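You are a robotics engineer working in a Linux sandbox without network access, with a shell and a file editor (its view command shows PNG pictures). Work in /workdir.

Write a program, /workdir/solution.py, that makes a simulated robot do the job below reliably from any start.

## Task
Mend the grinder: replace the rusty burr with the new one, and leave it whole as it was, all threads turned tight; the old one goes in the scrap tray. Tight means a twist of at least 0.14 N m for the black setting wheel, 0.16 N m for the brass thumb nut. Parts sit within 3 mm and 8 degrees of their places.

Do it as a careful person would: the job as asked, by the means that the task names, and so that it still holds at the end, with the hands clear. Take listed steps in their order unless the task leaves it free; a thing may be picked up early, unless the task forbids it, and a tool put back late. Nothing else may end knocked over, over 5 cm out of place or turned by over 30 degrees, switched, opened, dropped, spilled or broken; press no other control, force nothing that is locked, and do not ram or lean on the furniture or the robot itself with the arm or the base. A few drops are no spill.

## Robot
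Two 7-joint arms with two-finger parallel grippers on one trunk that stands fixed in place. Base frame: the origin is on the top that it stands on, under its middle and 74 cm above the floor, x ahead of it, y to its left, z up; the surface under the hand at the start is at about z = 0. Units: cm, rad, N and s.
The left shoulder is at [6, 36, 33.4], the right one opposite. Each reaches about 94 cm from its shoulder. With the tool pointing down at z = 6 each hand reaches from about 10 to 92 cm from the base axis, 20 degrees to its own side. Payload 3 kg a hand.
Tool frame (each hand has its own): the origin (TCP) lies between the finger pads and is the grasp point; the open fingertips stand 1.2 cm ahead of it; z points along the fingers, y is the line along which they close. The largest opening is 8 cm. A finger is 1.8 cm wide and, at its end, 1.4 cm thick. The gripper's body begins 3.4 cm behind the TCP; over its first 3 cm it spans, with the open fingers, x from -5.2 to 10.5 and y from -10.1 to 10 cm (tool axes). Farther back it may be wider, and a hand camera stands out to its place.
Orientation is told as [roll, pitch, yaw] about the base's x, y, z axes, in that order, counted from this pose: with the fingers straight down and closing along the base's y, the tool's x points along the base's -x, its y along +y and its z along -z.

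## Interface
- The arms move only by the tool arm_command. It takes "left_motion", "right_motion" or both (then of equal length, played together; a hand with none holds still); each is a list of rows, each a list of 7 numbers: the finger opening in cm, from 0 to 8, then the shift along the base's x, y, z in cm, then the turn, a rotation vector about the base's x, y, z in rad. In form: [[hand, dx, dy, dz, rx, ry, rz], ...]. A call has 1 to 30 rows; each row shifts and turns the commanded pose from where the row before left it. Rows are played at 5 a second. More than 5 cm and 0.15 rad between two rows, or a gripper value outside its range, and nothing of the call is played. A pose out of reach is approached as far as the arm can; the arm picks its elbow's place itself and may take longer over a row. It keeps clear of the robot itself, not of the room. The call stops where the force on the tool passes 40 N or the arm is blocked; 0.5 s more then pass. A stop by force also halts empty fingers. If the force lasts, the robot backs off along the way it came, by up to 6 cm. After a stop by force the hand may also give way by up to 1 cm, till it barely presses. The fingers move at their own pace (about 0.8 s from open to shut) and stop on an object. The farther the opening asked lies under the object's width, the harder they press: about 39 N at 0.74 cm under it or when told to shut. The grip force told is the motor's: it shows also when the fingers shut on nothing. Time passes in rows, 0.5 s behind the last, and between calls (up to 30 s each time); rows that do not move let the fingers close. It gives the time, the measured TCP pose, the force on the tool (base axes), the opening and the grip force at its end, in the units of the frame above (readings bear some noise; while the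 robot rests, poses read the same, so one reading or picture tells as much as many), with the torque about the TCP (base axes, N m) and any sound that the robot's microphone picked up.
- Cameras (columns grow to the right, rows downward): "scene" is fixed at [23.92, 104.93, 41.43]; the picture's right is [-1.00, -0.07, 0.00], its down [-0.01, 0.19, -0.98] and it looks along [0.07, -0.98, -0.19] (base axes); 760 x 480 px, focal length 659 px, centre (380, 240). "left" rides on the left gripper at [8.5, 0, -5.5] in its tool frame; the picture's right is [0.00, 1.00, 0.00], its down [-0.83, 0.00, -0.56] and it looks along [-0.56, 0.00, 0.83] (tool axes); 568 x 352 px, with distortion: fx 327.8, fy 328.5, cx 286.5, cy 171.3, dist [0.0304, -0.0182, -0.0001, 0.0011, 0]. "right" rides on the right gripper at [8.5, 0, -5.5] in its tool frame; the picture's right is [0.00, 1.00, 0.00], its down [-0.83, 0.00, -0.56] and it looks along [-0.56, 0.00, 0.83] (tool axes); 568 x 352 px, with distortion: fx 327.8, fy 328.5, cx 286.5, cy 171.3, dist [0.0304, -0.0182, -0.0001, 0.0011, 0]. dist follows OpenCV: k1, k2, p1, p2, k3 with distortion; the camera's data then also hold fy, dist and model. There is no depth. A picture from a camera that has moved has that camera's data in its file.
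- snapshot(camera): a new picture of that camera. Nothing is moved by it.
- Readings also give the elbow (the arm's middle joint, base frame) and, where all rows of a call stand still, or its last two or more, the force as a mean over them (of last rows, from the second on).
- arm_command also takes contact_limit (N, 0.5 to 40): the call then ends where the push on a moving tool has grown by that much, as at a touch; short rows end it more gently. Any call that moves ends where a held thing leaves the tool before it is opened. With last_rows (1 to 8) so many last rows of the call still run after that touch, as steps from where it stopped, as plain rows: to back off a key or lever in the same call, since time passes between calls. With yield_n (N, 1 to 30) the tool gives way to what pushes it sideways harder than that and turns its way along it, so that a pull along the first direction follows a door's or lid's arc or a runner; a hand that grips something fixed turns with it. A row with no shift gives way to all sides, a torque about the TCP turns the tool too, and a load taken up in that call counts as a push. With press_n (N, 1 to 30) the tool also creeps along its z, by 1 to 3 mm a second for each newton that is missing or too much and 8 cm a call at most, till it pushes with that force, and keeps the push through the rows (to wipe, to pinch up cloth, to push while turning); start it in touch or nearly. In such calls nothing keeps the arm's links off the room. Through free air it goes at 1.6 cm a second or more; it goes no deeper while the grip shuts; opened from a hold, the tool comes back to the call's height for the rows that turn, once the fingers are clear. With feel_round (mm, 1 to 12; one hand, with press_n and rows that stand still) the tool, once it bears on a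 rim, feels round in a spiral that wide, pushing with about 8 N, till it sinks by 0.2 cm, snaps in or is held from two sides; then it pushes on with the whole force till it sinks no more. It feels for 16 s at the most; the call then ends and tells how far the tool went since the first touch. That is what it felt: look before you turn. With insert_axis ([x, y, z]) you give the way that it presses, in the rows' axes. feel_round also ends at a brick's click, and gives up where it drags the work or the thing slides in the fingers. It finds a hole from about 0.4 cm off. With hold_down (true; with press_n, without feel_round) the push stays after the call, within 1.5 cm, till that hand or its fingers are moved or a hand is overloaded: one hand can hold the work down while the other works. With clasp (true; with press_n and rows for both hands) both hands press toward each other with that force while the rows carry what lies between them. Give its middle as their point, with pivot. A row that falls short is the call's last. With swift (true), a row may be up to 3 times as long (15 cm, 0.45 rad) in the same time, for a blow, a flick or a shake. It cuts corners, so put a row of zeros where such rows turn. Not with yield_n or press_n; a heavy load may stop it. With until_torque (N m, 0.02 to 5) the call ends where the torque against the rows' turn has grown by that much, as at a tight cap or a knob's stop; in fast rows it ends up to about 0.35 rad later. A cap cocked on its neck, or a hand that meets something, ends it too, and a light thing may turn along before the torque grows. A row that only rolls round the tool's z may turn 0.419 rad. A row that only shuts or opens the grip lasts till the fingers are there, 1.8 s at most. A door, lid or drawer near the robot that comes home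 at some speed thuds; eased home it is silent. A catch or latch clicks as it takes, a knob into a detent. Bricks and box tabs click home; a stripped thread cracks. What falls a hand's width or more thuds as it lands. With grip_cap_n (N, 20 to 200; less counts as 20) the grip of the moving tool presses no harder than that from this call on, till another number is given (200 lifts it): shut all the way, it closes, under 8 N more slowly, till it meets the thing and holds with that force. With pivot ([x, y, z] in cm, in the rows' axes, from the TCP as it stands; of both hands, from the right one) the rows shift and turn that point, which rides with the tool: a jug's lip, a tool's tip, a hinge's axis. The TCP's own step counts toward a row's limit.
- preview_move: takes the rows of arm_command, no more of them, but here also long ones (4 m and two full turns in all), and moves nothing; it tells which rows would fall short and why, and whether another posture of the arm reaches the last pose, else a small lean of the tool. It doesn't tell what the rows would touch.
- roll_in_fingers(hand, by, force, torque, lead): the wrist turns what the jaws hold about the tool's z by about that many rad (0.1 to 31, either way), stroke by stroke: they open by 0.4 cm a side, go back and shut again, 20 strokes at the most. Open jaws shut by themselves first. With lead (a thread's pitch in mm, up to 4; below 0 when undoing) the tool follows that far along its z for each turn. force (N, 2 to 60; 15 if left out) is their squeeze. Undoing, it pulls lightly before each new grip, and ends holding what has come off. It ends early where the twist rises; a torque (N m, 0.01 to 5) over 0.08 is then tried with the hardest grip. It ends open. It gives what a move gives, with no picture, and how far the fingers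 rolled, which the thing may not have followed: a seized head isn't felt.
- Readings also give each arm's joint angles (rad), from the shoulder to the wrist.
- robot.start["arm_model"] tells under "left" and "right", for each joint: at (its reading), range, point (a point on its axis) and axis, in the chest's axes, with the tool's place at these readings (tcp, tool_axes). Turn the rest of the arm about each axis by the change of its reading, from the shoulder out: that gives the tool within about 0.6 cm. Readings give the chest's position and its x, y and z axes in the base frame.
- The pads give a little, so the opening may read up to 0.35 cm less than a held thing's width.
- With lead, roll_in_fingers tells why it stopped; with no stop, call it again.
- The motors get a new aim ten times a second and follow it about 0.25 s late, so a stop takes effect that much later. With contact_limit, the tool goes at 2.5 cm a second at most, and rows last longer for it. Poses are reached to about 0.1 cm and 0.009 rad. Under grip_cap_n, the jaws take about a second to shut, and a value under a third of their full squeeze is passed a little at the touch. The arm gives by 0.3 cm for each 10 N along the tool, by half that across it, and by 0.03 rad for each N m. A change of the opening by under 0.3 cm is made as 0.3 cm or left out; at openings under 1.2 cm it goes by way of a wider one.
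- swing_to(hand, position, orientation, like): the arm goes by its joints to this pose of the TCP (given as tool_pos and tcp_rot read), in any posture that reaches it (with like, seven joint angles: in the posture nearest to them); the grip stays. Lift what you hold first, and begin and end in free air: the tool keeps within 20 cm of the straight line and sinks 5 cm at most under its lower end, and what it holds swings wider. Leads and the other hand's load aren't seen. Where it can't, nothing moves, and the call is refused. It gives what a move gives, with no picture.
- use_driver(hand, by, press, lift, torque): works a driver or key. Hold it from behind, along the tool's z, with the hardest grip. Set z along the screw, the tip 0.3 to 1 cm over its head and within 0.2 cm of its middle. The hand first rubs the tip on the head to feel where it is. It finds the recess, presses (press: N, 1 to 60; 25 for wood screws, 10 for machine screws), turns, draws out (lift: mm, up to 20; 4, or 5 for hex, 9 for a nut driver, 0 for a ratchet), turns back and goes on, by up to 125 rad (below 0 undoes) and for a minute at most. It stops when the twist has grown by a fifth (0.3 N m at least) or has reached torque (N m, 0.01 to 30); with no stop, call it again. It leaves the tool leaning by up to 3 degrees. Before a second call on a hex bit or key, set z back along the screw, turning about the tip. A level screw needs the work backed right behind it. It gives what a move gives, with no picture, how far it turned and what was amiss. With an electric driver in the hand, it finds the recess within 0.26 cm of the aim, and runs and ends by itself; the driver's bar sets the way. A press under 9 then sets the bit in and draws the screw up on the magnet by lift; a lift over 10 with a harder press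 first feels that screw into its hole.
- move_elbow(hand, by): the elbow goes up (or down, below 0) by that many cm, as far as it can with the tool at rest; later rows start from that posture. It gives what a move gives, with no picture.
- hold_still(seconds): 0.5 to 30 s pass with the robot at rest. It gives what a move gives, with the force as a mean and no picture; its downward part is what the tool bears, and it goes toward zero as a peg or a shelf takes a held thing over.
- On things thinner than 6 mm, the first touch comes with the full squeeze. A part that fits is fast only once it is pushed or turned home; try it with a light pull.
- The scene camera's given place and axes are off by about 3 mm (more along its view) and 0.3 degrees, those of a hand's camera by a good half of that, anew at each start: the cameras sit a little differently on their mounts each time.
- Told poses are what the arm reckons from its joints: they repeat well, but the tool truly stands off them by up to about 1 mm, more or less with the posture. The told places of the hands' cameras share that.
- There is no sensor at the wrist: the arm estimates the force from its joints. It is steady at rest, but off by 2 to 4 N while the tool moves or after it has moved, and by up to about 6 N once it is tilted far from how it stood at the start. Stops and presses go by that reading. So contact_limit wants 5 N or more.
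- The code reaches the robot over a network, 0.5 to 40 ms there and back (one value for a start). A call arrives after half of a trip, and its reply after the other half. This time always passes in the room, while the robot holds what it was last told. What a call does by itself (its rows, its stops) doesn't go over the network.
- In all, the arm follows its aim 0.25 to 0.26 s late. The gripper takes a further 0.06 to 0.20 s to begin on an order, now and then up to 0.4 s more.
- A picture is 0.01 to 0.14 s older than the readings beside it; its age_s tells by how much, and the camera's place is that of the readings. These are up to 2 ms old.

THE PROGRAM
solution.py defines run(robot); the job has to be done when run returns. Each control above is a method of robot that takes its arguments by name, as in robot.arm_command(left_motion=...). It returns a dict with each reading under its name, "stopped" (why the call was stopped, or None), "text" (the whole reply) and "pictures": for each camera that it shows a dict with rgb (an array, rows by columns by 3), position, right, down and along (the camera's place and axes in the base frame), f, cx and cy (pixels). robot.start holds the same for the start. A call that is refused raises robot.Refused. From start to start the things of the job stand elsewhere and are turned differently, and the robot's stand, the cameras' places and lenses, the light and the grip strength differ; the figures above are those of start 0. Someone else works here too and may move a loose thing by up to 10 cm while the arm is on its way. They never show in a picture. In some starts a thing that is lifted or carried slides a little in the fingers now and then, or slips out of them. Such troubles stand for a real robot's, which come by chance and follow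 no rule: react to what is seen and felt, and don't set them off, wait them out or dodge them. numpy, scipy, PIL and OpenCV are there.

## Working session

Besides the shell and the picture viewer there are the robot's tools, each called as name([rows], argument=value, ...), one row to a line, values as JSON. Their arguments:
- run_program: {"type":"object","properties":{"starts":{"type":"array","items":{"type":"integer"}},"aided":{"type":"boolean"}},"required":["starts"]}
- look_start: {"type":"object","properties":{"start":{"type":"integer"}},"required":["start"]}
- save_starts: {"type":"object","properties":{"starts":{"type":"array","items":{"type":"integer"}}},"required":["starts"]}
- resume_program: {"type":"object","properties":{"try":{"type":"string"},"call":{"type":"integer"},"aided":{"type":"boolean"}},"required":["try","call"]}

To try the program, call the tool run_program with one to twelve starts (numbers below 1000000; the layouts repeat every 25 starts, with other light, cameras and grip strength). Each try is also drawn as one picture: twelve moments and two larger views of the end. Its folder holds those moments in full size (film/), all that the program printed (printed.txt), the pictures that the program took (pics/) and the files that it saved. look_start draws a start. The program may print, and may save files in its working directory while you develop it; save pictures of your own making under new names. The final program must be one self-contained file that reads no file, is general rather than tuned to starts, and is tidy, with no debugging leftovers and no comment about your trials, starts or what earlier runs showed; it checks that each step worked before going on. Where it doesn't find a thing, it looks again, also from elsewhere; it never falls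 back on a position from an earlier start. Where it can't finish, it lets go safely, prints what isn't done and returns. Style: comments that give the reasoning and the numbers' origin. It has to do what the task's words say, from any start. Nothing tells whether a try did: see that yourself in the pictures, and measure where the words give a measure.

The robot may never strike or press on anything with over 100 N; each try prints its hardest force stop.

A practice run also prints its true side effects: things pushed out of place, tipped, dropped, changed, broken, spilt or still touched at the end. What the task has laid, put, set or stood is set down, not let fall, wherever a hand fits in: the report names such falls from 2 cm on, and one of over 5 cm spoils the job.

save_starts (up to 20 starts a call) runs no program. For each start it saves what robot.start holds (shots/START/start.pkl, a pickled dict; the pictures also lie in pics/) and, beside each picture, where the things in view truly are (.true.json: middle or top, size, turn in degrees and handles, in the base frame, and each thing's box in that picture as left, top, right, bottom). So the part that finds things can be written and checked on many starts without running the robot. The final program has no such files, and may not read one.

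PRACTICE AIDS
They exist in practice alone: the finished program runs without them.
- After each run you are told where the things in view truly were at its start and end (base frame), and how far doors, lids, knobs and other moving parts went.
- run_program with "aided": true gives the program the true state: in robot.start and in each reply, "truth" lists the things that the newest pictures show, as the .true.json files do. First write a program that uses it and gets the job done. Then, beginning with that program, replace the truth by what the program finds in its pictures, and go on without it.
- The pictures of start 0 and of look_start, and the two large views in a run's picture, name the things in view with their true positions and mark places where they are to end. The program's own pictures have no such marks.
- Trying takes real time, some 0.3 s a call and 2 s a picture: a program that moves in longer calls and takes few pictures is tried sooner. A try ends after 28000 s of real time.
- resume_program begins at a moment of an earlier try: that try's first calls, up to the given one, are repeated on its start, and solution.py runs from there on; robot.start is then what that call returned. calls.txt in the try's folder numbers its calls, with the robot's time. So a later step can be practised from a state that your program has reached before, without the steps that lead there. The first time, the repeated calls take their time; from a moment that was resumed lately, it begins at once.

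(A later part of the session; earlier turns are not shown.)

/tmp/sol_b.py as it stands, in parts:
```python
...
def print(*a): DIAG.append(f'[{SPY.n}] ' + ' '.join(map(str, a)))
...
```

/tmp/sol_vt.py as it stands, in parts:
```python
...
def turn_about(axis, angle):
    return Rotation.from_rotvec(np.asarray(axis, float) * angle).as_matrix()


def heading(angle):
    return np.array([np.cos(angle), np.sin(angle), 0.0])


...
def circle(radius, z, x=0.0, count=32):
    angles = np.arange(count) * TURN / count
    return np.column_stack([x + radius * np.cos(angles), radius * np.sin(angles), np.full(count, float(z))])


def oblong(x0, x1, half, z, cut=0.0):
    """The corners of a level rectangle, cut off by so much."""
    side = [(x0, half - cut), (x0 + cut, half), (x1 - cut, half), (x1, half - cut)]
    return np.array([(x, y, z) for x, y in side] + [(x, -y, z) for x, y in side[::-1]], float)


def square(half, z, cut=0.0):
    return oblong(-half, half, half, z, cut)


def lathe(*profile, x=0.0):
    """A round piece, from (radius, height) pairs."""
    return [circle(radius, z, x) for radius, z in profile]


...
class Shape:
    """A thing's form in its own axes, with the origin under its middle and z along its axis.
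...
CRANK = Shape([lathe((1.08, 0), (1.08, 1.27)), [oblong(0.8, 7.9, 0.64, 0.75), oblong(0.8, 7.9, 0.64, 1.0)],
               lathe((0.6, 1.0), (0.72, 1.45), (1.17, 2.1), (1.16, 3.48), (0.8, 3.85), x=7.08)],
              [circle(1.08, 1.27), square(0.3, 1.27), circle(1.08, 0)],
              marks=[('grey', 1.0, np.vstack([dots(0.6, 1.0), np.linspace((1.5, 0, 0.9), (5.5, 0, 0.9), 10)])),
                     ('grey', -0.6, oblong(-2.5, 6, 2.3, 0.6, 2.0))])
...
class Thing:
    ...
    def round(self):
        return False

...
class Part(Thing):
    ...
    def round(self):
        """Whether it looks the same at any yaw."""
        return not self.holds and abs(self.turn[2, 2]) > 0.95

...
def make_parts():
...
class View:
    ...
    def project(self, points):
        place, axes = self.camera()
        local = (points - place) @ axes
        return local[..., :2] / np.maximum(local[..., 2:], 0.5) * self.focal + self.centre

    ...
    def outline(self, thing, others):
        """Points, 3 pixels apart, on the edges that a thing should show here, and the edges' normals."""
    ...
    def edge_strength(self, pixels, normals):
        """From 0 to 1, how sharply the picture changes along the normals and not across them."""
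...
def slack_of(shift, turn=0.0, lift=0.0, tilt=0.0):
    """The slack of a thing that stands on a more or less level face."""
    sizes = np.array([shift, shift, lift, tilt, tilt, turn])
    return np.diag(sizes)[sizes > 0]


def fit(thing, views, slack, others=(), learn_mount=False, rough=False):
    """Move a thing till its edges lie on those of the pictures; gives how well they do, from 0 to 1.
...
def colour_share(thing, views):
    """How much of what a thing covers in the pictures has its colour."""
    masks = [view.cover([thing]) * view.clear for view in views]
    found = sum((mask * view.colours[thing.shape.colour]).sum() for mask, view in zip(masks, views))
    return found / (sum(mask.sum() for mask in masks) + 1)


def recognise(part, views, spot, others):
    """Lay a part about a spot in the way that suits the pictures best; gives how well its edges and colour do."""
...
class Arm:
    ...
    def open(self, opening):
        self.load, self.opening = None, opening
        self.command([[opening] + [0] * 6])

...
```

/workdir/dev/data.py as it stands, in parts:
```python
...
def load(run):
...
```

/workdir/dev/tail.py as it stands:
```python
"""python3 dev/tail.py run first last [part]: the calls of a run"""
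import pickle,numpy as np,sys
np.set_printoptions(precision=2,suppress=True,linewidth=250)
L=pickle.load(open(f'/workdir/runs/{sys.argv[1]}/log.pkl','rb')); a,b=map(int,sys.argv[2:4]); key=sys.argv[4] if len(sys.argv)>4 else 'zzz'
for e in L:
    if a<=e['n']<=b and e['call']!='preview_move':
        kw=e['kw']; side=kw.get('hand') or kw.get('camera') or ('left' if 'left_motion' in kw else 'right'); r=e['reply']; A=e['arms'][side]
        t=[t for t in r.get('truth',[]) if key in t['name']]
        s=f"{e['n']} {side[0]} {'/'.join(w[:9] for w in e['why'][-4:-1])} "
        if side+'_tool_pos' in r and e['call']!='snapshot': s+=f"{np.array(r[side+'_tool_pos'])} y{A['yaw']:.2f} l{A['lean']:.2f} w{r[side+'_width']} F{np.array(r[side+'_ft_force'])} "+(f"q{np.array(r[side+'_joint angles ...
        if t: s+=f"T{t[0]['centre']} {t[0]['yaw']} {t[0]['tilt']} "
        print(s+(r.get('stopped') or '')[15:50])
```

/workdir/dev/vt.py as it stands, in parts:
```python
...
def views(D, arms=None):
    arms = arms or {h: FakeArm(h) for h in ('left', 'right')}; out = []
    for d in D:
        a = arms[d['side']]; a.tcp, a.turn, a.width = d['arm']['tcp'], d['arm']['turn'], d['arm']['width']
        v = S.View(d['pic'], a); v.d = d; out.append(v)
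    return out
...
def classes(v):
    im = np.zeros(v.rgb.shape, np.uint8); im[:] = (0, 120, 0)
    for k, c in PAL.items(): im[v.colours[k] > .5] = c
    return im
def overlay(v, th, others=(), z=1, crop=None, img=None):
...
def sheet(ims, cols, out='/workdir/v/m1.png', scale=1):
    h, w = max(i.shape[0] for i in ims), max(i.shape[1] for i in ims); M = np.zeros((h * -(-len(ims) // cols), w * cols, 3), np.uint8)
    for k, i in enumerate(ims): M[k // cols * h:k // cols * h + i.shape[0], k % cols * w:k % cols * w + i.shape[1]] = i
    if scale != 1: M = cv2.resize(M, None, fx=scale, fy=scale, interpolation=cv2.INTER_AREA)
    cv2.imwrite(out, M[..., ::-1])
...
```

```bash
cd /workdir; python3 dev/tail.py 028_start40 169 180 nut | cut -c1-200; python3 dev/tail.py 028_start40 194 204 nut | cut -c1-200; python3 dev/tail.py 028_start40 219 232 nut | cut -c1-200; cat dev/vt.py dev/data.py; ls runs/028_start32/pics | grep png | tr '\n' ' '
```

```text
169 l take/reach_for/open [27.1  -5.67 10.47] y-2.88 l0.00 w4.4 F[-1.6  0.4 -0.3] T[25.6, -5.9, 0.9] -109.0 180 
171 l travel_to/travel/play [26.98 -5.64 28.42] y-2.88 l0.00 w4.4 F[-1.5  0.1 -1.6] T[25.6, -5.9, 0.9] -109.0 180 
172 l travel_to/travel/play [25.64 -5.79 28.45] y-1.55 l-0.29 w4.4 F[-0.9 -0.4  0.2] T[25.6, -5.9, 0.9] -109.0 180 
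173 l reach_for/travel_to/travel [25.66 -5.79 28.45] y-1.55 l-0.29 w4.4 F[-0.4  0.   1.2] T[25.6, -5.9, 0.9] -109.0 180 
174 l travel_to/travel/play [25.6  -5.82  7.48] y-1.55 l-0.29 w4.4 F[-0.4 -0.1  1. ] T[25.6, -5.9, 0.9] -109.0 180 
176 l take/reach_for/see T[25.6, -5.9, 0.9] -109.0 180 
177 l reach_for/move/play [25.63 -5.82  7.45] y-1.55 l-0.29 w4.4 F[0.4 0.2 1.5] T[25.6, -5.9, 0.9] -109.0 180 
178 l reach_for/move/play [25.67 -5.8   1.44] y-1.55 l-0.29 w4.4 F[-1.5  0.9  1.5] T[25.6, -5.9, 0.9] -109.0 180 13 (left hand): the force on the to
179 l recover/withdraw/open [25.67 -5.81  1.44] y-1.55 l-0.29 w5.4 F[-1.1  0.7  1.7] T[25.6, -5.9, 0.9] -109.0 180 
180 l withdraw/move/play [25.66 -5.75  9.02] y-1.55 l-0.29 w5.4 F[-0.3 -0.6 -1.3] T[25.6, -5.9, 0.9] -109.0 180 
194 l take/reach_for/open [26.71 -7.13 10.45] y-3.93 l0.00 w4.4 F[-1.6  0.5  0.3] T[25.6, -5.9, 0.9] -109.0 180 
196 l travel_to/travel/play [26.69 -7.1  28.49] y-3.93 l0.00 w4.4 F[-1.5  0.7 -1. ] T[25.6, -5.9, 0.9] -109.0 180 
197 l travel_to/travel/play [25.59 -5.78 28.45] y-1.57 l-0.29 w4.4 F[-0.2 -1.3  0.8] T[25.6, -5.9, 0.9] -109.0 180 
198 l reach_for/travel_to/travel [25.59 -5.79 28.44] y-1.57 l-0.29 w4.4 F[-1.3 -1.2  1.1] T[25.6, -5.9, 0.9] -109.0 180 
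199 l travel_to/travel/play [25.57 -5.81  7.4 ] y-1.57 l-0.29 w4.4 F[-0.4  1.   0.5] T[25.6, -5.9, 0.9] -109.0 180 
201 l take/reach_for/see T[25.6, -5.9, 0.9] -109.0 180 
202 l reach_for/move/play [25.57 -5.81  7.39] y-1.57 l-0.29 w4.4 F[-0.2  0.9  0.5] T[25.6, -5.9, 0.9] -109.0 180 
203 l reach_for/move/play [25.56 -5.8   1.45] y-1.57 l-0.29 w4.4 F[-0.2 -0.2  1.8] T[25.6, -5.9, 0.9] -109.0 180 13 (left hand): the force on the to
204 l recover/withdraw/open [25.55 -5.8   1.45] y-1.57 l-0.29 w5.4 F[0.  0.8 1. ] T[25.6, -5.9, 0.9] -109.0 180 
219 l take/reach_for/open [26.73 -7.03 10.41] y-3.93 l0.00 w4.4 F[-1.1  1.6  0.8] T[25.6, -5.9, 0.9] -109.0 180 
221 l travel_to/travel/play [26.68 -7.01 28.48] y-3.93 l0.00 w4.4 F[-1.7  1.3 -1.5] T[25.6, -5.9, 0.9] -109.0 180 
222 l travel_to/travel/play [25.67 -5.82 28.44] y-1.57 l-0.29 w4.4 F[-0.7 -0.1 -0.7] T[25.6, -5.9, 0.9] -109.0 180 
223 l reach_for/travel_to/travel [25.64 -5.81 28.4 ] y-1.57 l-0.29 w4.4 F[-0.6 -0.6  0.9] T[25.6, -5.9, 0.9] -109.0 180 
224 l travel_to/travel/play [25.58 -5.8   7.46] y-1.57 l-0.29 w4.4 F[-1.   0.6  0.7] T[25.6, -5.9, 0.9] -109.0 180 
226 l take/reach_for/see T[25.6, -5.9, 0.9] -109.0 180 
227 l reach_for/move/play [25.57 -5.81  7.48] y-1.57 l-0.29 w4.4 F[-1.1  0.5  0.6] T[25.6, -5.9, 0.9] -109.0 180 
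228 l reach_for/move/play [25.59 -5.78  1.43] y-1.57 l-0.29 w4.4 F[-0.3  1.2  3.2] T[25.6, -5.9, 0.9] -109.0 180 
229 l take/reach_for/see T[25.6, -5.9, 0.9] -109.0 180 
230 l settle/move/play [25.59 -5.78  1.43] y-1.57 l-0.29 w4.4 F[-0.1  0.3  1.8] T[25.6, -5.9, 0.9] -109.0 180 
231 l bring/take/grip [25.58 -5.78  1.45] y-1.57 l-0.29 w2.44 F[-0.8  0.4  1.3] T[25.6, -5.9, 0.9] -109.0 180 
232 l shift/move/play [25.57 -5.82  4.49] y-1.57 l-0.29 w2.44 F[-0.4 -0.3 -1.1] T[25.6, -5.9, 3.9] -109.0 180 
"""Helpers for trying the vision on stored pictures."""
import sys, importlib.util, subprocess, glob, numpy as np, cv2
sys.path.insert(0, '/workdir/dev')
from data import load
src = ''.join(open(f).read() for f in sorted(glob.glob('/workdir/dev/src/[a-z]*_*.py'), key=lambda f: f.split('/')[-1].split('_')[0]))
open('/tmp/sol_vt.py', 'w').write(src)
spec = importlib.util.spec_from_file_location('sol', '/tmp/sol_vt.py'); S = importlib.util.module_from_spec(spec); sys.modules['sol'] = S; spec.loader.exec_module(S)
np.set_printoptions(precision=2, suppress=True, linewidth=220)
NAMES = {'grinder': 'grinder body', 'scrap tray': 'scrap tray', 'board': 'spares board', 'thumb nut': 'brass thumb nut', 'crank': 'crank',
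         'setting wheel': 'black setting wheel', 'hopper': 'brass hopper', 'rusty burr': 'rusty burr', 'new burr': 'new burr'}
class FakeArm:
    def __init__(s, side): s.side = side; s.mount = np.zeros(6); s.cast = None
    def reading(s, k): return s.width
def views(D, arms=None):
    arms = arms or {h: FakeArm(h) for h in ('left', 'right')}; out = []
    for d in D:
        a = arms[d['side']]; a.tcp, a.turn, a.width = d['arm']['tcp'], d['arm']['turn'], d['arm']['width']
        v = S.View(d['pic'], a); v.d = d; out.append(v)
    return out
def things(truth):
    T = {t.name: t for t in (S.Thing('grinder', S.BODY), S.Thing('scrap tray', S.TRAY), S.Thing('board', S.BOARD), *S.make_parts())}
    for k in list(T):
        t = truth.get(NAMES[k])
        if t is None: del T[k]; continue
        c = np.array(t['centre'], float); yaw = np.radians(t['yaw'])
        if k == 'crank': c -= 3.585 * S.heading(yaw)
        c[2] = t['foot_top_z'][0]; T[k].stand(c, yaw); T[k].true_tilt = t['tilt']
    return T
PAL = dict(wood=(150, 100, 50), brass=(255, 220, 0), rust=(255, 0, 0), blue=(0, 0, 255), grey=(170, 170, 170), dark=(60, 60, 60), glare=(255, 255, 255))
def classes(v):
    im = np.zeros(v.rgb.shape, np.uint8); im[:] = (0, 120, 0)
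    for k, c in PAL.items(): im[v.colours[k] > .5] = c
    return im
def overlay(v, th, others=(), z=1, crop=None, img=None):
    im = cv2.resize((v.rgb if img is None else img).astype(np.uint8), None, fx=z, fy=z, interpolation=cv2.INTER_CUBIC)
    P, N = v.outline(th, others); px = v.project(P); e = v.edge_strength(px, N)
    for p, s in zip((px + .5) * z - .5, e):
        cv2.circle(im, tuple(np.round(p * 16).astype(int)), 16 if z > 1.5 else 10, (0, 255, 0) if s > .4 else (255, 0, 255), -1, cv2.LINE_AA, 4)
    if crop is not None:
        c = (v.project(th.world(th.shape.cloud.mean(0))) * z).astype(int)
        im = cv2.copyMakeBorder(im, crop, crop, crop, crop, cv2.BORDER_CONSTANT); c = np.clip(c, 0, np.array(im.shape[1::-1]) - 2 * crop)
        im = im[c[1]:c[1] + 2 * crop, c[0]:c[0] + 2 * crop]
    return im
def sheet(ims, cols, out='/workdir/v/m1.png', scale=1):
    h, w = max(i.shape[0] for i in ims), max(i.shape[1] for i in ims); M = np.zeros((h * -(-len(ims) // cols), w * cols, 3), np.uint8)
    for k, i in enumerate(ims): M[k // cols * h:k // cols * h + i.shape[0], k % cols * w:k % cols * w + i.shape[1]] = i
    if scale != 1: M = cv2.resize(M, None, fx=scale, fy=scale, interpolation=cv2.INTER_AREA)
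    cv2.imwrite(out, M[..., ::-1])
def stacked(T, names=None):
    g = T['grinder']; sh = S.BODY
    for k, p in T.items():
        if isinstance(p, S.Part) and S.apart(p.place, g.place) < .4 and abs(p.place[2] - p.seat) < .25: sh = sh.carrying(p.shape, p.seat)
    g.shape = sh; return g
import pickle
def calibrated(run):
    D=load(run); V=views(D); M=pickle.load(open('/workdir/v/mounts.pkl','rb'))
    for v in V: v.mount[:]=M.get((run,v.d['side']),0)
    return D,V
"""Loads the pictures of a run with their camera data, truth and the arm's state."""
import pickle, glob, os, numpy as np, cv2
def load(run):
    L = pickle.load(open(f'{run}/log.pkl', 'rb')); out = []; truth = {}
    files = sorted(f for f in glob.glob(f'{run}/pics/*.png') if not os.path.basename(f).startswith('000_'))
    files.sort(key=lambda f: int(os.path.basename(f).split('_')[0]))
    snaps = [e for e in L if e['call'] == 'snapshot']
    for e, f in zip(snaps, files):
        side = e['kw']['camera']; assert side in f, (f, side)
        pic = dict(e['cam'][side], rgb=cv2.imread(f)[..., ::-1].copy())
        now = {t['name']: t for t in e['reply'].get('truth', [])}
        truth = {**truth, **now}
        out.append(dict(file=f, side=side, pic=pic, now=now, truth=truth, arm=e['arms'][side], tag=e['tag'], belief=e['belief'], n=e['n'], why=e.get('why')))
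    return out
000_left.png 000_right.png 000_scene.png 006_left.png 007_right.png 010_left.png 011_right.png 025_right.png 029_right.png 034_right.png 038_right.png 041_right.png 048_right.png 052_right.png 110_right.png 117_right.png 120_right.png 136_right.png 142_right.png 146_right.png 163_right.png 167_right.png 171_right.png 178_right.png 181_right.png 203_right.png 208_right.png 213_right.png 219_right.png 223_right.png 240_right.png 244_right.png 248_right.png 253_right.png 257_right.png 262_right.png 266_right.png 269_right.png 273_right.png 278_right.png 283_right.png 288_right.png 291_right.png 294_right.png 298_right.png 303_right.png 
```

```bash
cd /workdir; cat > /tmp/t1.py <<'E'
import sys; sys.path.insert(0,'/workdir/dev')
from vt import *
run='/workdir/runs/028_start32'; D=load(run); V=views(D)
for v in V: v.mount[:]=v.d['arm']['mount']
for k,d in enumerate(D): print(k,d['n'],d['why'][-4:-1],d['now'].get('crank',{}).get('centre'),end=' | ')
ims=[]
for ns,spot in (((145,),(22.8,-4.8)),((216,),(15,-8.7))):
    k=[i for i,d in enumerate(D) if d['n']==ns[0]][0]; vs=V[k-1:k+1]
    crank=S.make_parts()[1]; g=S.Thing('grinder',S.BODY); g.place,g.turn=D[k]['belief']['grinder'][:2]
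    L=pickle.load(open(run+'/log.pkl','rb')); crank.place,crank.turn=L[ns[0]]['belief']['crank'][:2] if ns[0]==145 else (None,None)
    if ns[0]!=145: print(S.recognise(crank,vs,np.array([15.5,-7.5,0])+3.5*S.heading(np.radians(-120)),[g]))
    print(S.fit(crank,vs,S.slack_of(.05),[g]),S.colour_share(crank,vs),D[k]['now']['crank'])
    for v in vs: ims+=[overlay(v,crank,[g],2.5,crop=240)]
    for v in vs: ims+=[overlay(v,crank,[g],2.5,crop=240,img=classes(v))]
sheet(ims,4,scale=0.9)
E
python3 /tmp/t1.py
```

```text
0 5 ['<module>', 'run', 'survey'] [16.6, 12.1, 16.3] | 1 6 ['<module>', 'run', 'survey'] [16.6, 12.1, 16.3] | 2 9 ['<module>', 'run', 'survey'] [16.6, 12.1, 16.3] | 3 10 ['<module>', 'run', 'survey'] [16.6, 12.1, 16.3] | 4 21 ['run', 'survey', 'calibrate'] [16.6, 12.1, 16.3] | 5 24 ['run', 'survey', 'calibrate'] [16.6, 12.1, 16.3] | 6 28 ['run', 'survey', 'calibrate'] [16.6, 12.1, 16.3] | 7 31 ['run', 'survey', 'calibrate'] [16.6, 12.1, 16.3] | 8 34 ['run', 'survey', 'calibrate'] [16.6, 12.1, 16.3] | 9 40 ['take', 'reach_for', 'see'] [16.6, 12.1, 16.3] | 10 43 ['take', 'reach_for', 'see'] [16.6, 12.1, 16.3] | 11 90 ['bring', 'set_down', 'see'] [16.6, 12.0, 16.1] | 12 96 ['take', 'reach_for', 'see'] [16.6, 12.0, 16.1] | 13 99 ['take', 'reach_for', 'see'] [16.6, 12.0, 16.1] | 14 113 ['bring', 'set_down', 'see'] [18.3, 1.6, 1.9] | 15 119 ['take', 'reach_for', 'see'] [18.3, 1.6, 1.9] | 16 122 ['take', 'reach_for', 'see'] [18.3, 1.6, 1.9] | 17 137 ['overviews', 'look_at', '<genexpr>'] [22.1, -6.3, 1.1] | 18 141 ['<genexpr>', 'look_at', '<genexpr>'] [22.1, -6.3, 1.1] | 19 145 ['<genexpr>', 'look_at', '<genexpr>'] [22.1, -6.3, 1.1] | 20 151 ['take', 'reach_for', 'see'] [22.1, -6.3, 1.1] | 21 154 ['take', 'reach_for', 'see'] [22.1, -6.3, 1.1] | 22 174 ['overviews', 'look_at',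 '<genexpr>'] [20.3, -4.1, 1.9] | 23 179 ['<genexpr>', 'look_at', '<genexpr>'] [20.3, -4.1, 1.9] | 24 183 ['<genexpr>', 'look_at', '<genexpr>'] [20.3, -4.1, 1.9] | 25 189 ['take', 'reach_for', 'see'] [20.3, -4.1, 1.9] | 26 192 ['take', 'reach_for', 'see'] [20.3, -4.1, 1.9] | 27 208 ['overviews', 'look_at', '<genexpr>'] [15.5, -7.5, 1.3] | 28 212 ['<genexpr>', 'look_at', '<genexpr>'] [15.5, -7.5, 1.3] | 29 216 ['<genexpr>', 'look_at', '<genexpr>'] [15.5, -7.5, 1.3] | 30 220 ['<genexpr>', 'look_at', '<genexpr>'] [15.5, -7.5, 1.3] | 31 224 ['<genexpr>', 'look_at', '<genexpr>'] [15.5, -7.5, 1.3] | 32 228 ['overviews', 'look_at', '<genexpr>'] [15.5, -7.5, 1.3] | 33 232 ['<genexpr>', 'look_at', '<genexpr>'] [15.5, -7.5, 1.3] | 34 235 ['<genexpr>', 'look_at', '<genexpr>'] [15.5, -7.5, 1.3] | 35 239 ['overviews', 'look_at', '<genexpr>'] [15.5, -7.5, 1.3] | 36 243 ['<genexpr>', 'look_at', '<genexpr>'] [15.5, -7.5, 1.3] | 37 248 ['<genexpr>', 'look_at', '<genexpr>'] [15.5, -7.5, 1.3] | 38 252 ['overviews', 'look_at', '<genexpr>'] [15.5, -7.5, 1.3] | 39 255 ['overviews', 'look_at', '<genexpr>'] [15.5, -7.5, 1.3] | 40 258 ['overviews', 'look_at', '<genexpr>'] [15.5, -7.5, 1.3] | 41 262 ['overviews', 'look_at', '<genexpr>'] [15.5, -7.5, 1.3] | 42 266 ['overviews', 'look_at', '<genexpr>'] [15.5, -7.5, 1.3] | 0.4742299973364384 0.4567498 {'name': 'crank', 'centre': [22.1, -6.3, 1.1], 'size': [9.3, 2.4, 4.0], 'yaw': 49.0, 'tilt': 90, 'foot_top_z': [-0.2, 2.4]}
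0.5687216505959162
0.5403125735174678 0.19507854 {'name': 'crank', 'centre': [15.5, -7.5, 1.3], 'size': [9.3, 2.4, 4.0], 'yaw': -120.0, 'tilt': 77, 'foot_top_z': [-0.5, 3.2]}
```

View /workdir/v/m1.png

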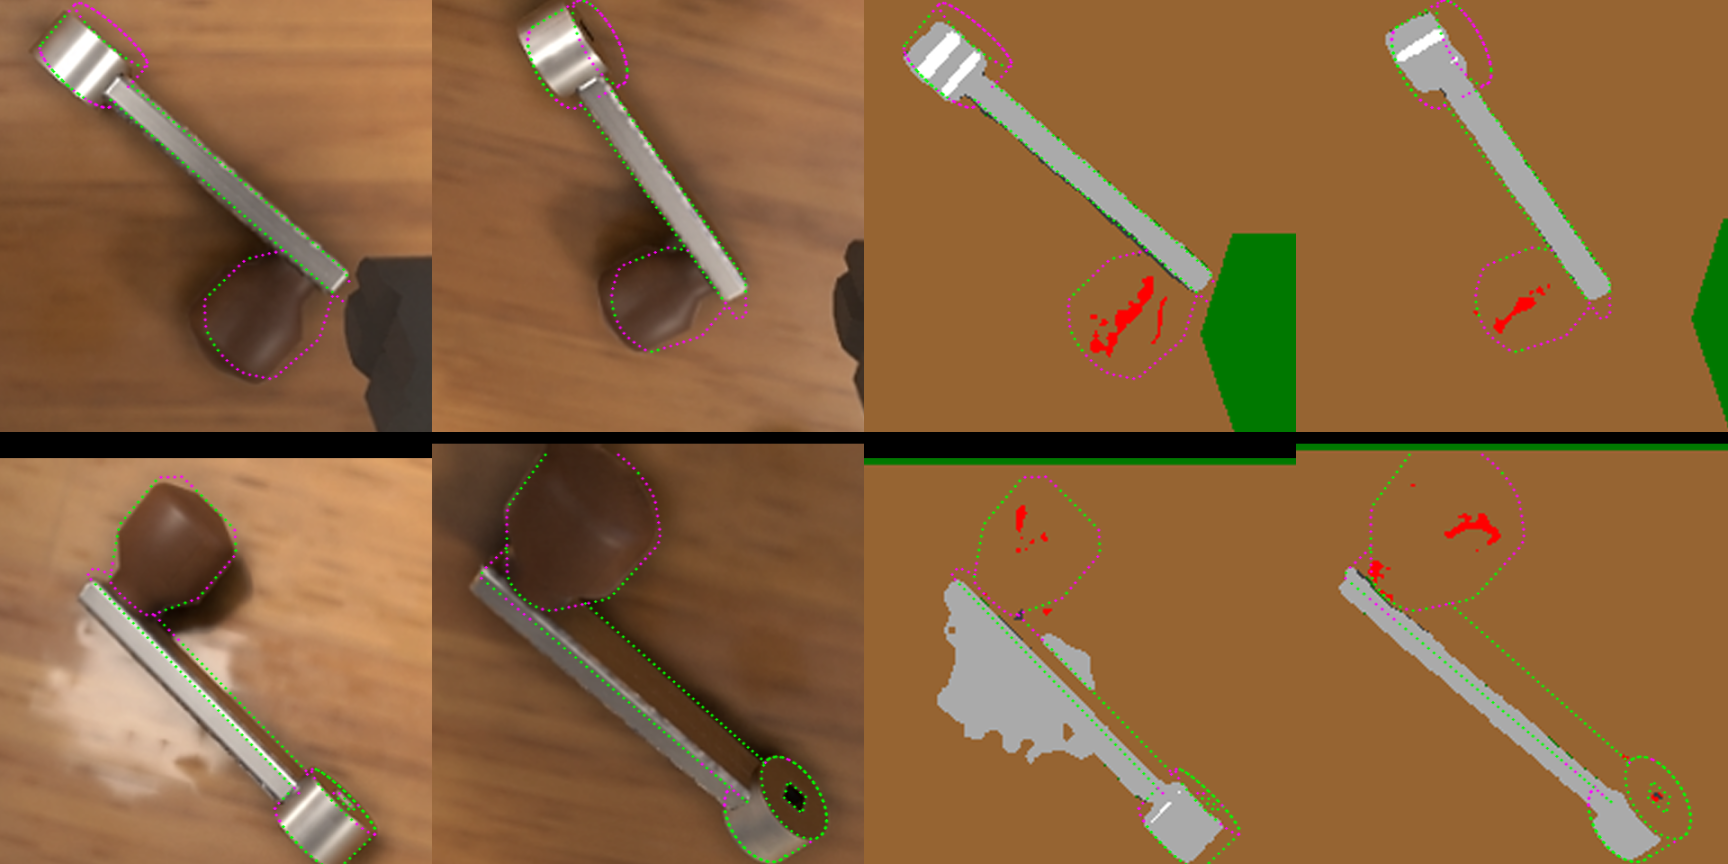

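```bash
cd /workdir; cat > /tmp/t2.py <<'E'
import sys; sys.path.insert(0,'/workdir/dev')
from vt import *
from scipy.spatial.transform import Rotation as Rot
run='/workdir/runs/028_start32'; D=load(run); V=views(D)
for v in V: v.mount[:]=v.d['arm']['mount']
def shape(p):
    return S.Shape([S.lathe((p['hr'], 0), (p['hr'], p['hh'])), [S.oblong(0.8, p['bx'], p['bw'], p['b0']), S.oblong(0.8, p['bx'], p['bw'], p['b1'])],
               S.lathe((p['k0'], p['b1']), (p['k1'], p['z1']), (p['k2'], p['z2']), (p['k3'], p['z3']), (p['k4'], p['z4']), x=p['kx'])],
              [S.circle(p['hr'], p['hh']), S.square(0.3, p['hh']), S.circle(p['hr'], 0)], marks=S.CRANK.marks)
P=dict(hr=1.08,hh=1.27,bx=7.8,bw=.64,b0=.52,b1=1.0,k0=.6,k1=.72,z1=1.45,k2=1.17,z2=2.1,k3=1.16,z3=3.48,k4=.8,z4=3.85,kx=7.08)
sets=[]
for ks,rest in (((18,19,20,21),90),((28,29,30,31),77),((23,24,25,26),0),((14,15,16),0)):
    t=D[ks[0]]['truth']['crank']; best=None
    for sgn in (1,-1):
        c=S.make_parts()[1]; c.shape=shape(P)
        R=S.turn_about(S.UP,np.radians(t['yaw']))@S.turn_about([1,0,0],sgn*np.radians(rest))@(S.turn_about([0,1,0],np.radians(2)) if not rest else np.eye(3))
        c.turn=R; c.place=np.array(t['centre'])-R@[3.585,0,1.95]
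        vs=[V[k] for k in ks]; q=S.fit(c,vs,S.slack_of(.3,.05,.1,.05))
        if not best or q>best[0]: best=(q,c,vs)
    sets.append(best); print(best[0],best[1].place,Rot.from_matrix(best[1].turn).as_euler('xyz',degrees=True))
def score(p):
    sh=shape(p); tot=0
    for _,c,vs in sets:
        c.shape=sh
        for v in vs:
            pts,n=v.outline(c,[]); px=v.project(pts)
            tot+=np.mean([v.edge_strength(px+k*n,n).mean() for k in (-.7,0,.7)])
    return tot/15
for it in range(4):
    for k in P:
        vals=P[k]+np.array([-.12,-.06,-.03,0,.03,.06,.12])*(1 if it<2 else .5)
        P[k]=round(float(vals[np.argmax([score({**P,k:x}) for x in vals])]),3)
    score(P); qs=[S.fit(c,vs,S.slack_of(.1,.03,.1,.03)) for _,c,vs in sets]
    print(score(P),np.round(qs,2),P)
ims=[]
for _,c,vs in sets:
    print(c.place,Rot.from_matrix(c.turn).as_euler('xyz',degrees=True))
    ims+=[overlay(v,c,[],2.5,crop=240) for v in vs[:2]]
sheet(ims,4,scale=0.9)
E
python3 /tmp/t2.py
```

```text
0.5439886769741195 [18.45 -7.59  1.1 ] [88.81 -1.28 50.4 ]
0.5258041430947497 [19.16 -5.3   0.97] [  75.36    1.34 -119.57]
0.7060717384135642 [20.4  -0.34 -0.02] [ -0.03   1.8  -89.84]
0.7061836302360658 [21.05 -1.09  0.04] [  0.1    2.22 134.76]
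0.6353035777354624 [0.6  0.59 0.71 0.71] {'hr': 1.08, 'hh': 1.3, 'bx': 7.8, 'bw': 0.64, 'b0': 0.4, 'b1': 1.0, 'k0': 0.6, 'k1': 0.6, 'z1': 1.33, 'k2': 1.11, 'z2': 2.22, 'k3': 1.16, 'z3': 3.48, 'k4': 0.83, 'z4': 3.85, 'kx': 7.08}
0.6414675414822965 [0.61 0.61 0.71 0.71] {'hr': 1.08, 'hh': 1.3, 'bx': 7.92, 'bw': 0.64, 'b0': 0.37, 'b1': 0.97, 'k0': 0.6, 'k1': 0.48, 'z1': 1.21, 'k2': 1.11, 'z2': 2.25, 'k3': 1.16, 'z3': 3.48, 'k4': 0.86, 'z4': 3.85, 'kx': 7.08}
0.6428634287663869 [0.61 0.61 0.71 0.71] {'hr': 1.08, 'hh': 1.315, 'bx': 7.92, 'bw': 0.64, 'b0': 0.37, 'b1': 0.97, 'k0': 0.6, 'k1': 0.42, 'z1': 1.15, 'k2': 1.11, 'z2': 2.25, 'k3': 1.16, 'z3': 3.48, 'k4': 0.86, 'z4': 3.835, 'kx': 7.08}
0.6441259675486554 [0.62 0.6  0.71 0.72] {'hr': 1.095, 'hh': 1.315, 'bx': 7.905, 'bw': 0.64, 'b0': 0.37, 'b1': 0.955, 'k0': 0.585, 'k1': 0.36, 'z1': 1.09, 'k2': 1.125, 'z2': 2.28, 'k3': 1.16, 'z3': 3.48, 'k4': 0.845, 'z4': 3.835, 'kx': 7.08}
[18.34 -7.67  0.91] [89.88 -2.37 49.12]
[19.15 -5.33  0.98] [  75.94    2.1  -120.11]
[20.4  -0.36 -0.06] [ -0.36   1.49 -89.93]
[21.02 -1.06 -0.03] [  0.11   2.03 134.72]
```

View /workdir/v/m1.png

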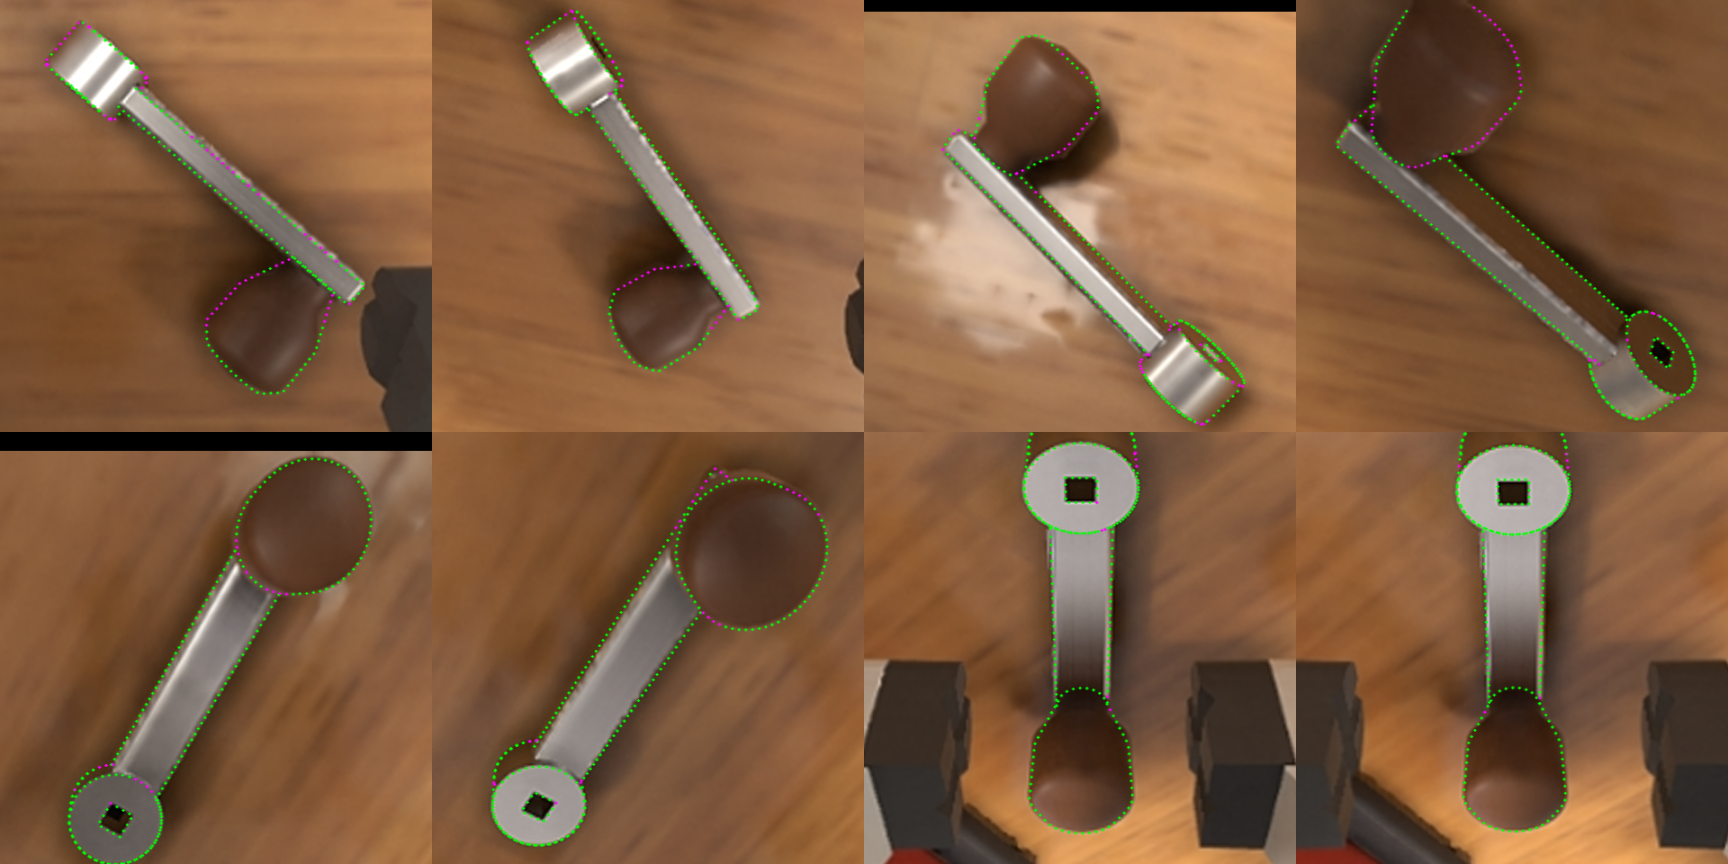

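```bash
cd /workdir
grep -h recognise runs/02[6-8]_*/diag.txt | awk '{print}' | cut -c1-140 | sed 's/ *recognise//' | head -60
```

```text
 124 crank q 0.63 views 2 at [ 13.7 -19.    1.1] tilt 90 yaw 16; true [12.5, -19.7, 1.3] 77 17.0
 167 crank q 0.52 views 2 at [ 17.3 -22.3   1.7] tilt 2 yaw -76; true [19.0, -17.4, 1.9] 2 -75.0
 188 crank q 0.80 views 2 at [ 19.4 -18.7   1.6] tilt 2 yaw -75; true [19.0, -17.4, 1.9] 2 -75.0
 325 new burr q 0.88 views 2 at [14.2  4.4  2. ] tilt 0 yaw 5; true [14.2, 4.4, 1.9] 0 24.0
 172 setting wheel q 0.79 views 2 at [ 42.3 -15.5   0.6] tilt 0 yaw -2; true [42.3, -15.6, 0.6] 0 -177.0
 224 rusty burr q 0.69 views 2 at [22.3 -8.8  8.1] tilt 180 yaw -180; true [22.2, -8.8, 9.0] 0 -36.0
 297 setting wheel q 0.92 views 2 at [29.   3.1  0.6] tilt 0 yaw -1; true [29.1, 3.1, 0.6] 0 -154.0
 276 hopper q 0.85 views 2 at [35.5 -9.1  2.8] tilt 83 yaw -9; true [35.0, -8.9, 2.7] 83 27.0
 313 hopper q 0.85 views 2 at [ 40.4 -13.5   3.5] tilt 0 yaw 89; true [40.5, -13.5, 2.9] 0 89.0
 489 thumb nut q 0.90 views 2 at [  8.5 -14.9   1. ] tilt 0 yaw 0; true [8.3, -14.9, 0.9] 0 -112.0
 252 new burr q 0.76 views 2 at [28.3 29.   2. ] tilt 0 yaw 7; true [28.5, 29.0, 1.9] 0 -52.0
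 145 crank q 0.58 views 2 at [22.8 -4.8  1.5] tilt 105 yaw 49; true [22.1, -6.3, 1.1] 90 49.0
 183 crank q 0.85 views 2 at [20.4 -5.4  1.6] tilt 2 yaw -90; true [20.3, -4.1, 1.9] 2 -90.0
 216 crank q 0.57 views 2 at [15.  -8.7  1.3] tilt 77 yaw -121; true [15.5, -7.5, 1.3] 77 -120.0
 224 crank q 0.57 views 2 at [15.  -8.8  1.4] tilt 77 yaw -120; true [15.5, -7.5, 1.3] 77 -120.0
 248 crank q 0.56 views 2 at [45.7 11.1  1.4] tilt 77 yaw 91; true [15.5, -7.5, 1.3] 77 -120.0
 266 crank q 0.65 views 8 at [-18.7   6.5   1.5] tilt 77 yaw 172; true [15.5, -7.5, 1.3] 77 -120.0
 130 thumb nut q 0.80 views 2 at [25.9 -6.1  1.2] tilt 90 yaw 135; true [26.1, -6.2, 1.3] 90 -135.0
 168 thumb nut q 0.88 views 2 at [25.6 -5.9  0.6] tilt 180 yaw -179; true [25.6, -5.9, 0.9] 180 -109.0
 193 thumb nut q 0.87 views 2 at [25.6 -5.9  0.6] tilt 180 yaw 180; true [25.6, -5.9, 0.9] 180 -109.0
 218 thumb nut q 0.87 views 2 at [25.6 -5.9  0.6] tilt 180 yaw -180; true [25.6, -5.9, 0.9] 180 -109.0
 255 thumb nut q 0.85 views 2 at [19.3 16.8  1.2] tilt 90 yaw 75; true [19.2, 16.7, 1.3] 90 165.0
 307 thumb nut q 0.85 views 2 at [ 40.  -19.3   1. ] tilt 0 yaw 7; true [40.3, -19.2, 0.9] 0 151.0
 353 thumb nut q 0.83 views 2 at [ 40.3 -19.3   1. ] tilt 0 yaw 4; true [40.3, -19.4, 0.9] 0 151.0
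 383 thumb nut q 0.85 views 2 at [ 40.3 -19.4   1. ] tilt 0 yaw 1; true [40.3, -19.4, 0.9] 0 153.0
 223 hopper q 0.84 views 2 at [30.   0.3  2.8] tilt 83 yaw 150; true [30.5, 0.1, 2.7] 83 64.0
 259 hopper q 0.83 views 1 at [30.9 20.8  2.8] tilt 83 yaw -150; true [31.4, 21.1, 2.7] 83 124.0
 294 hopper q 0.83 views 1 at [30.  20.2  2.7] tilt 83 yaw -149; true [30.5, 20.6, 2.6] 83 124.0
 334 hopper q 0.85 views 2 at [  9.2 -18.3   3.4] tilt 0 yaw -30; true [9.2, -18.2, 2.9] 0 -30.0
 369 hopper q 0.87 views 2 at [ 12.9 -22.4   2.4] tilt 180 yaw -70; true [12.4, -11.7, 12.6] 6 20.0
 406 hopper q 0.83 views 2 at [ 34.7 -31.3   2.6] tilt 83 yaw 7; true [34.2, -31.3, 2.6] 83 -79.0
 443 hopper q 0.83 views 2 at [ 10.5 -16.9   3.4] tilt 0 yaw 162; true [10.4, -16.8, 2.9] 0 162.0
 148 thumb nut q 0.79 views 2 at [24.4  2.6  1.2] tilt 90 yaw -134; true [24.5, 2.8, 1.3] 90 134.0
 170 thumb nut q 0.84 views 2 at [29.7 -2.1  1.2] tilt 90 yaw -71; true [29.8, -1.8, 1.3] 90 19.0
 207 thumb nut q 0.95 views 2 at [22.   1.2  0.6] tilt 180 yaw -179; true [21.3, 1.8, 2.2] 152 141.0
 247 thumb nut q 0.83 views 2 at [28.4 -0.1  1. ] tilt 0 yaw 2; true [28.4, 0.0, 0.9] 0 42.0
 275 thumb nut q 0.75 views 2 at [30.5 -0.2  1.2] tilt 90 yaw 1; true [30.4, -0.1, 1.3] 90 91.0
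 356 thumb nut q 0.81 views 2 at [26.1  2.2  1. ] tilt 0 yaw -11; true [26.1, 2.4, 0.9] 0 153.0
 401 new burr q 0.49 views 2 at [16.7 24.6  8.6] tilt 90 yaw 90; true [38.3, 40.1, 1.9] 0 -75.0
 415 new burr q 0.51 views 2 at [25.  17.   8.5] tilt 120 yaw 2; true [38.3, 40.1, 1.9] 0 -75.0
 424 new burr q 0.52 views 2 at [23.9 24.4  8.4] tilt 120 yaw 2; true [38.3, 40.1, 1.9] 0 -75.0
 195 setting wheel q 0.92 views 2 at [ 27.1 -28.2   0.6] tilt 0 yaw -3; true [27.1, -28.1, 0.6] 0 171.0
 223 setting wheel q 0.93 views 2 at [ 27.  -28.2   0.6] tilt 0 yaw -2; true [27.0, -28.1, 0.6] 0 166.0
 246 setting wheel q 0.94 views 2 at [ 29.8 -22.1   0.6] tilt 0 yaw 2; true [29.8, -22.1, 0.6] 0 163.0
 193 setting wheel q 0.89 views 2 at [ 41.4 -16.3   0.6] tilt 0 yaw -1; true [41.5, -16.3, 0.6] 0 24.0
 226 setting wheel q 0.88 views 2 at [ 39.6 -21.    0.6] tilt 0 yaw -0; true [39.6, -21.0, 0.6] 0 -109.0
 259 setting wheel q 0.86 views 2 at [ 43.7 -22.2   0.6] tilt 0 yaw 5; true [36.5, -20.1, 16.7] 51 92.0
 121 thumb nut q 0.81 views 2 at [ 38.8 -15.6   1. ] tilt 0 yaw 1; true [38.8, -15.8, 0.9] 0 47.0
 154 thumb nut q 0.84 views 2 at [ 37.1 -12.6   1.2] tilt 90 yaw 120; true [37.2, -12.7, 1.3] 90 30.0
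 190 thumb nut q 0.82 views 2 at [ 39.3 -12.9   1. ] tilt 0 yaw -3; true [39.3, -13.0, 0.9] 0 21.0
 224 thumb nut q 0.87 views 2 at [ 35.9 -16.8   0.6] tilt 180 yaw 178; true [39.3, -16.0, 14.9] 57 30.0
 261 thumb nut q 0.84 views 2 at [ 38.2 -12.4   1.2] tilt 90 yaw 120; true [38.3, -12.6, 1.3] 90 30.0
 295 thumb nut q 0.82 views 2 at [ 39.2 -12.9   1. ] tilt 0 yaw 1; true [39.2, -13.1, 0.9] 0 102.0
```

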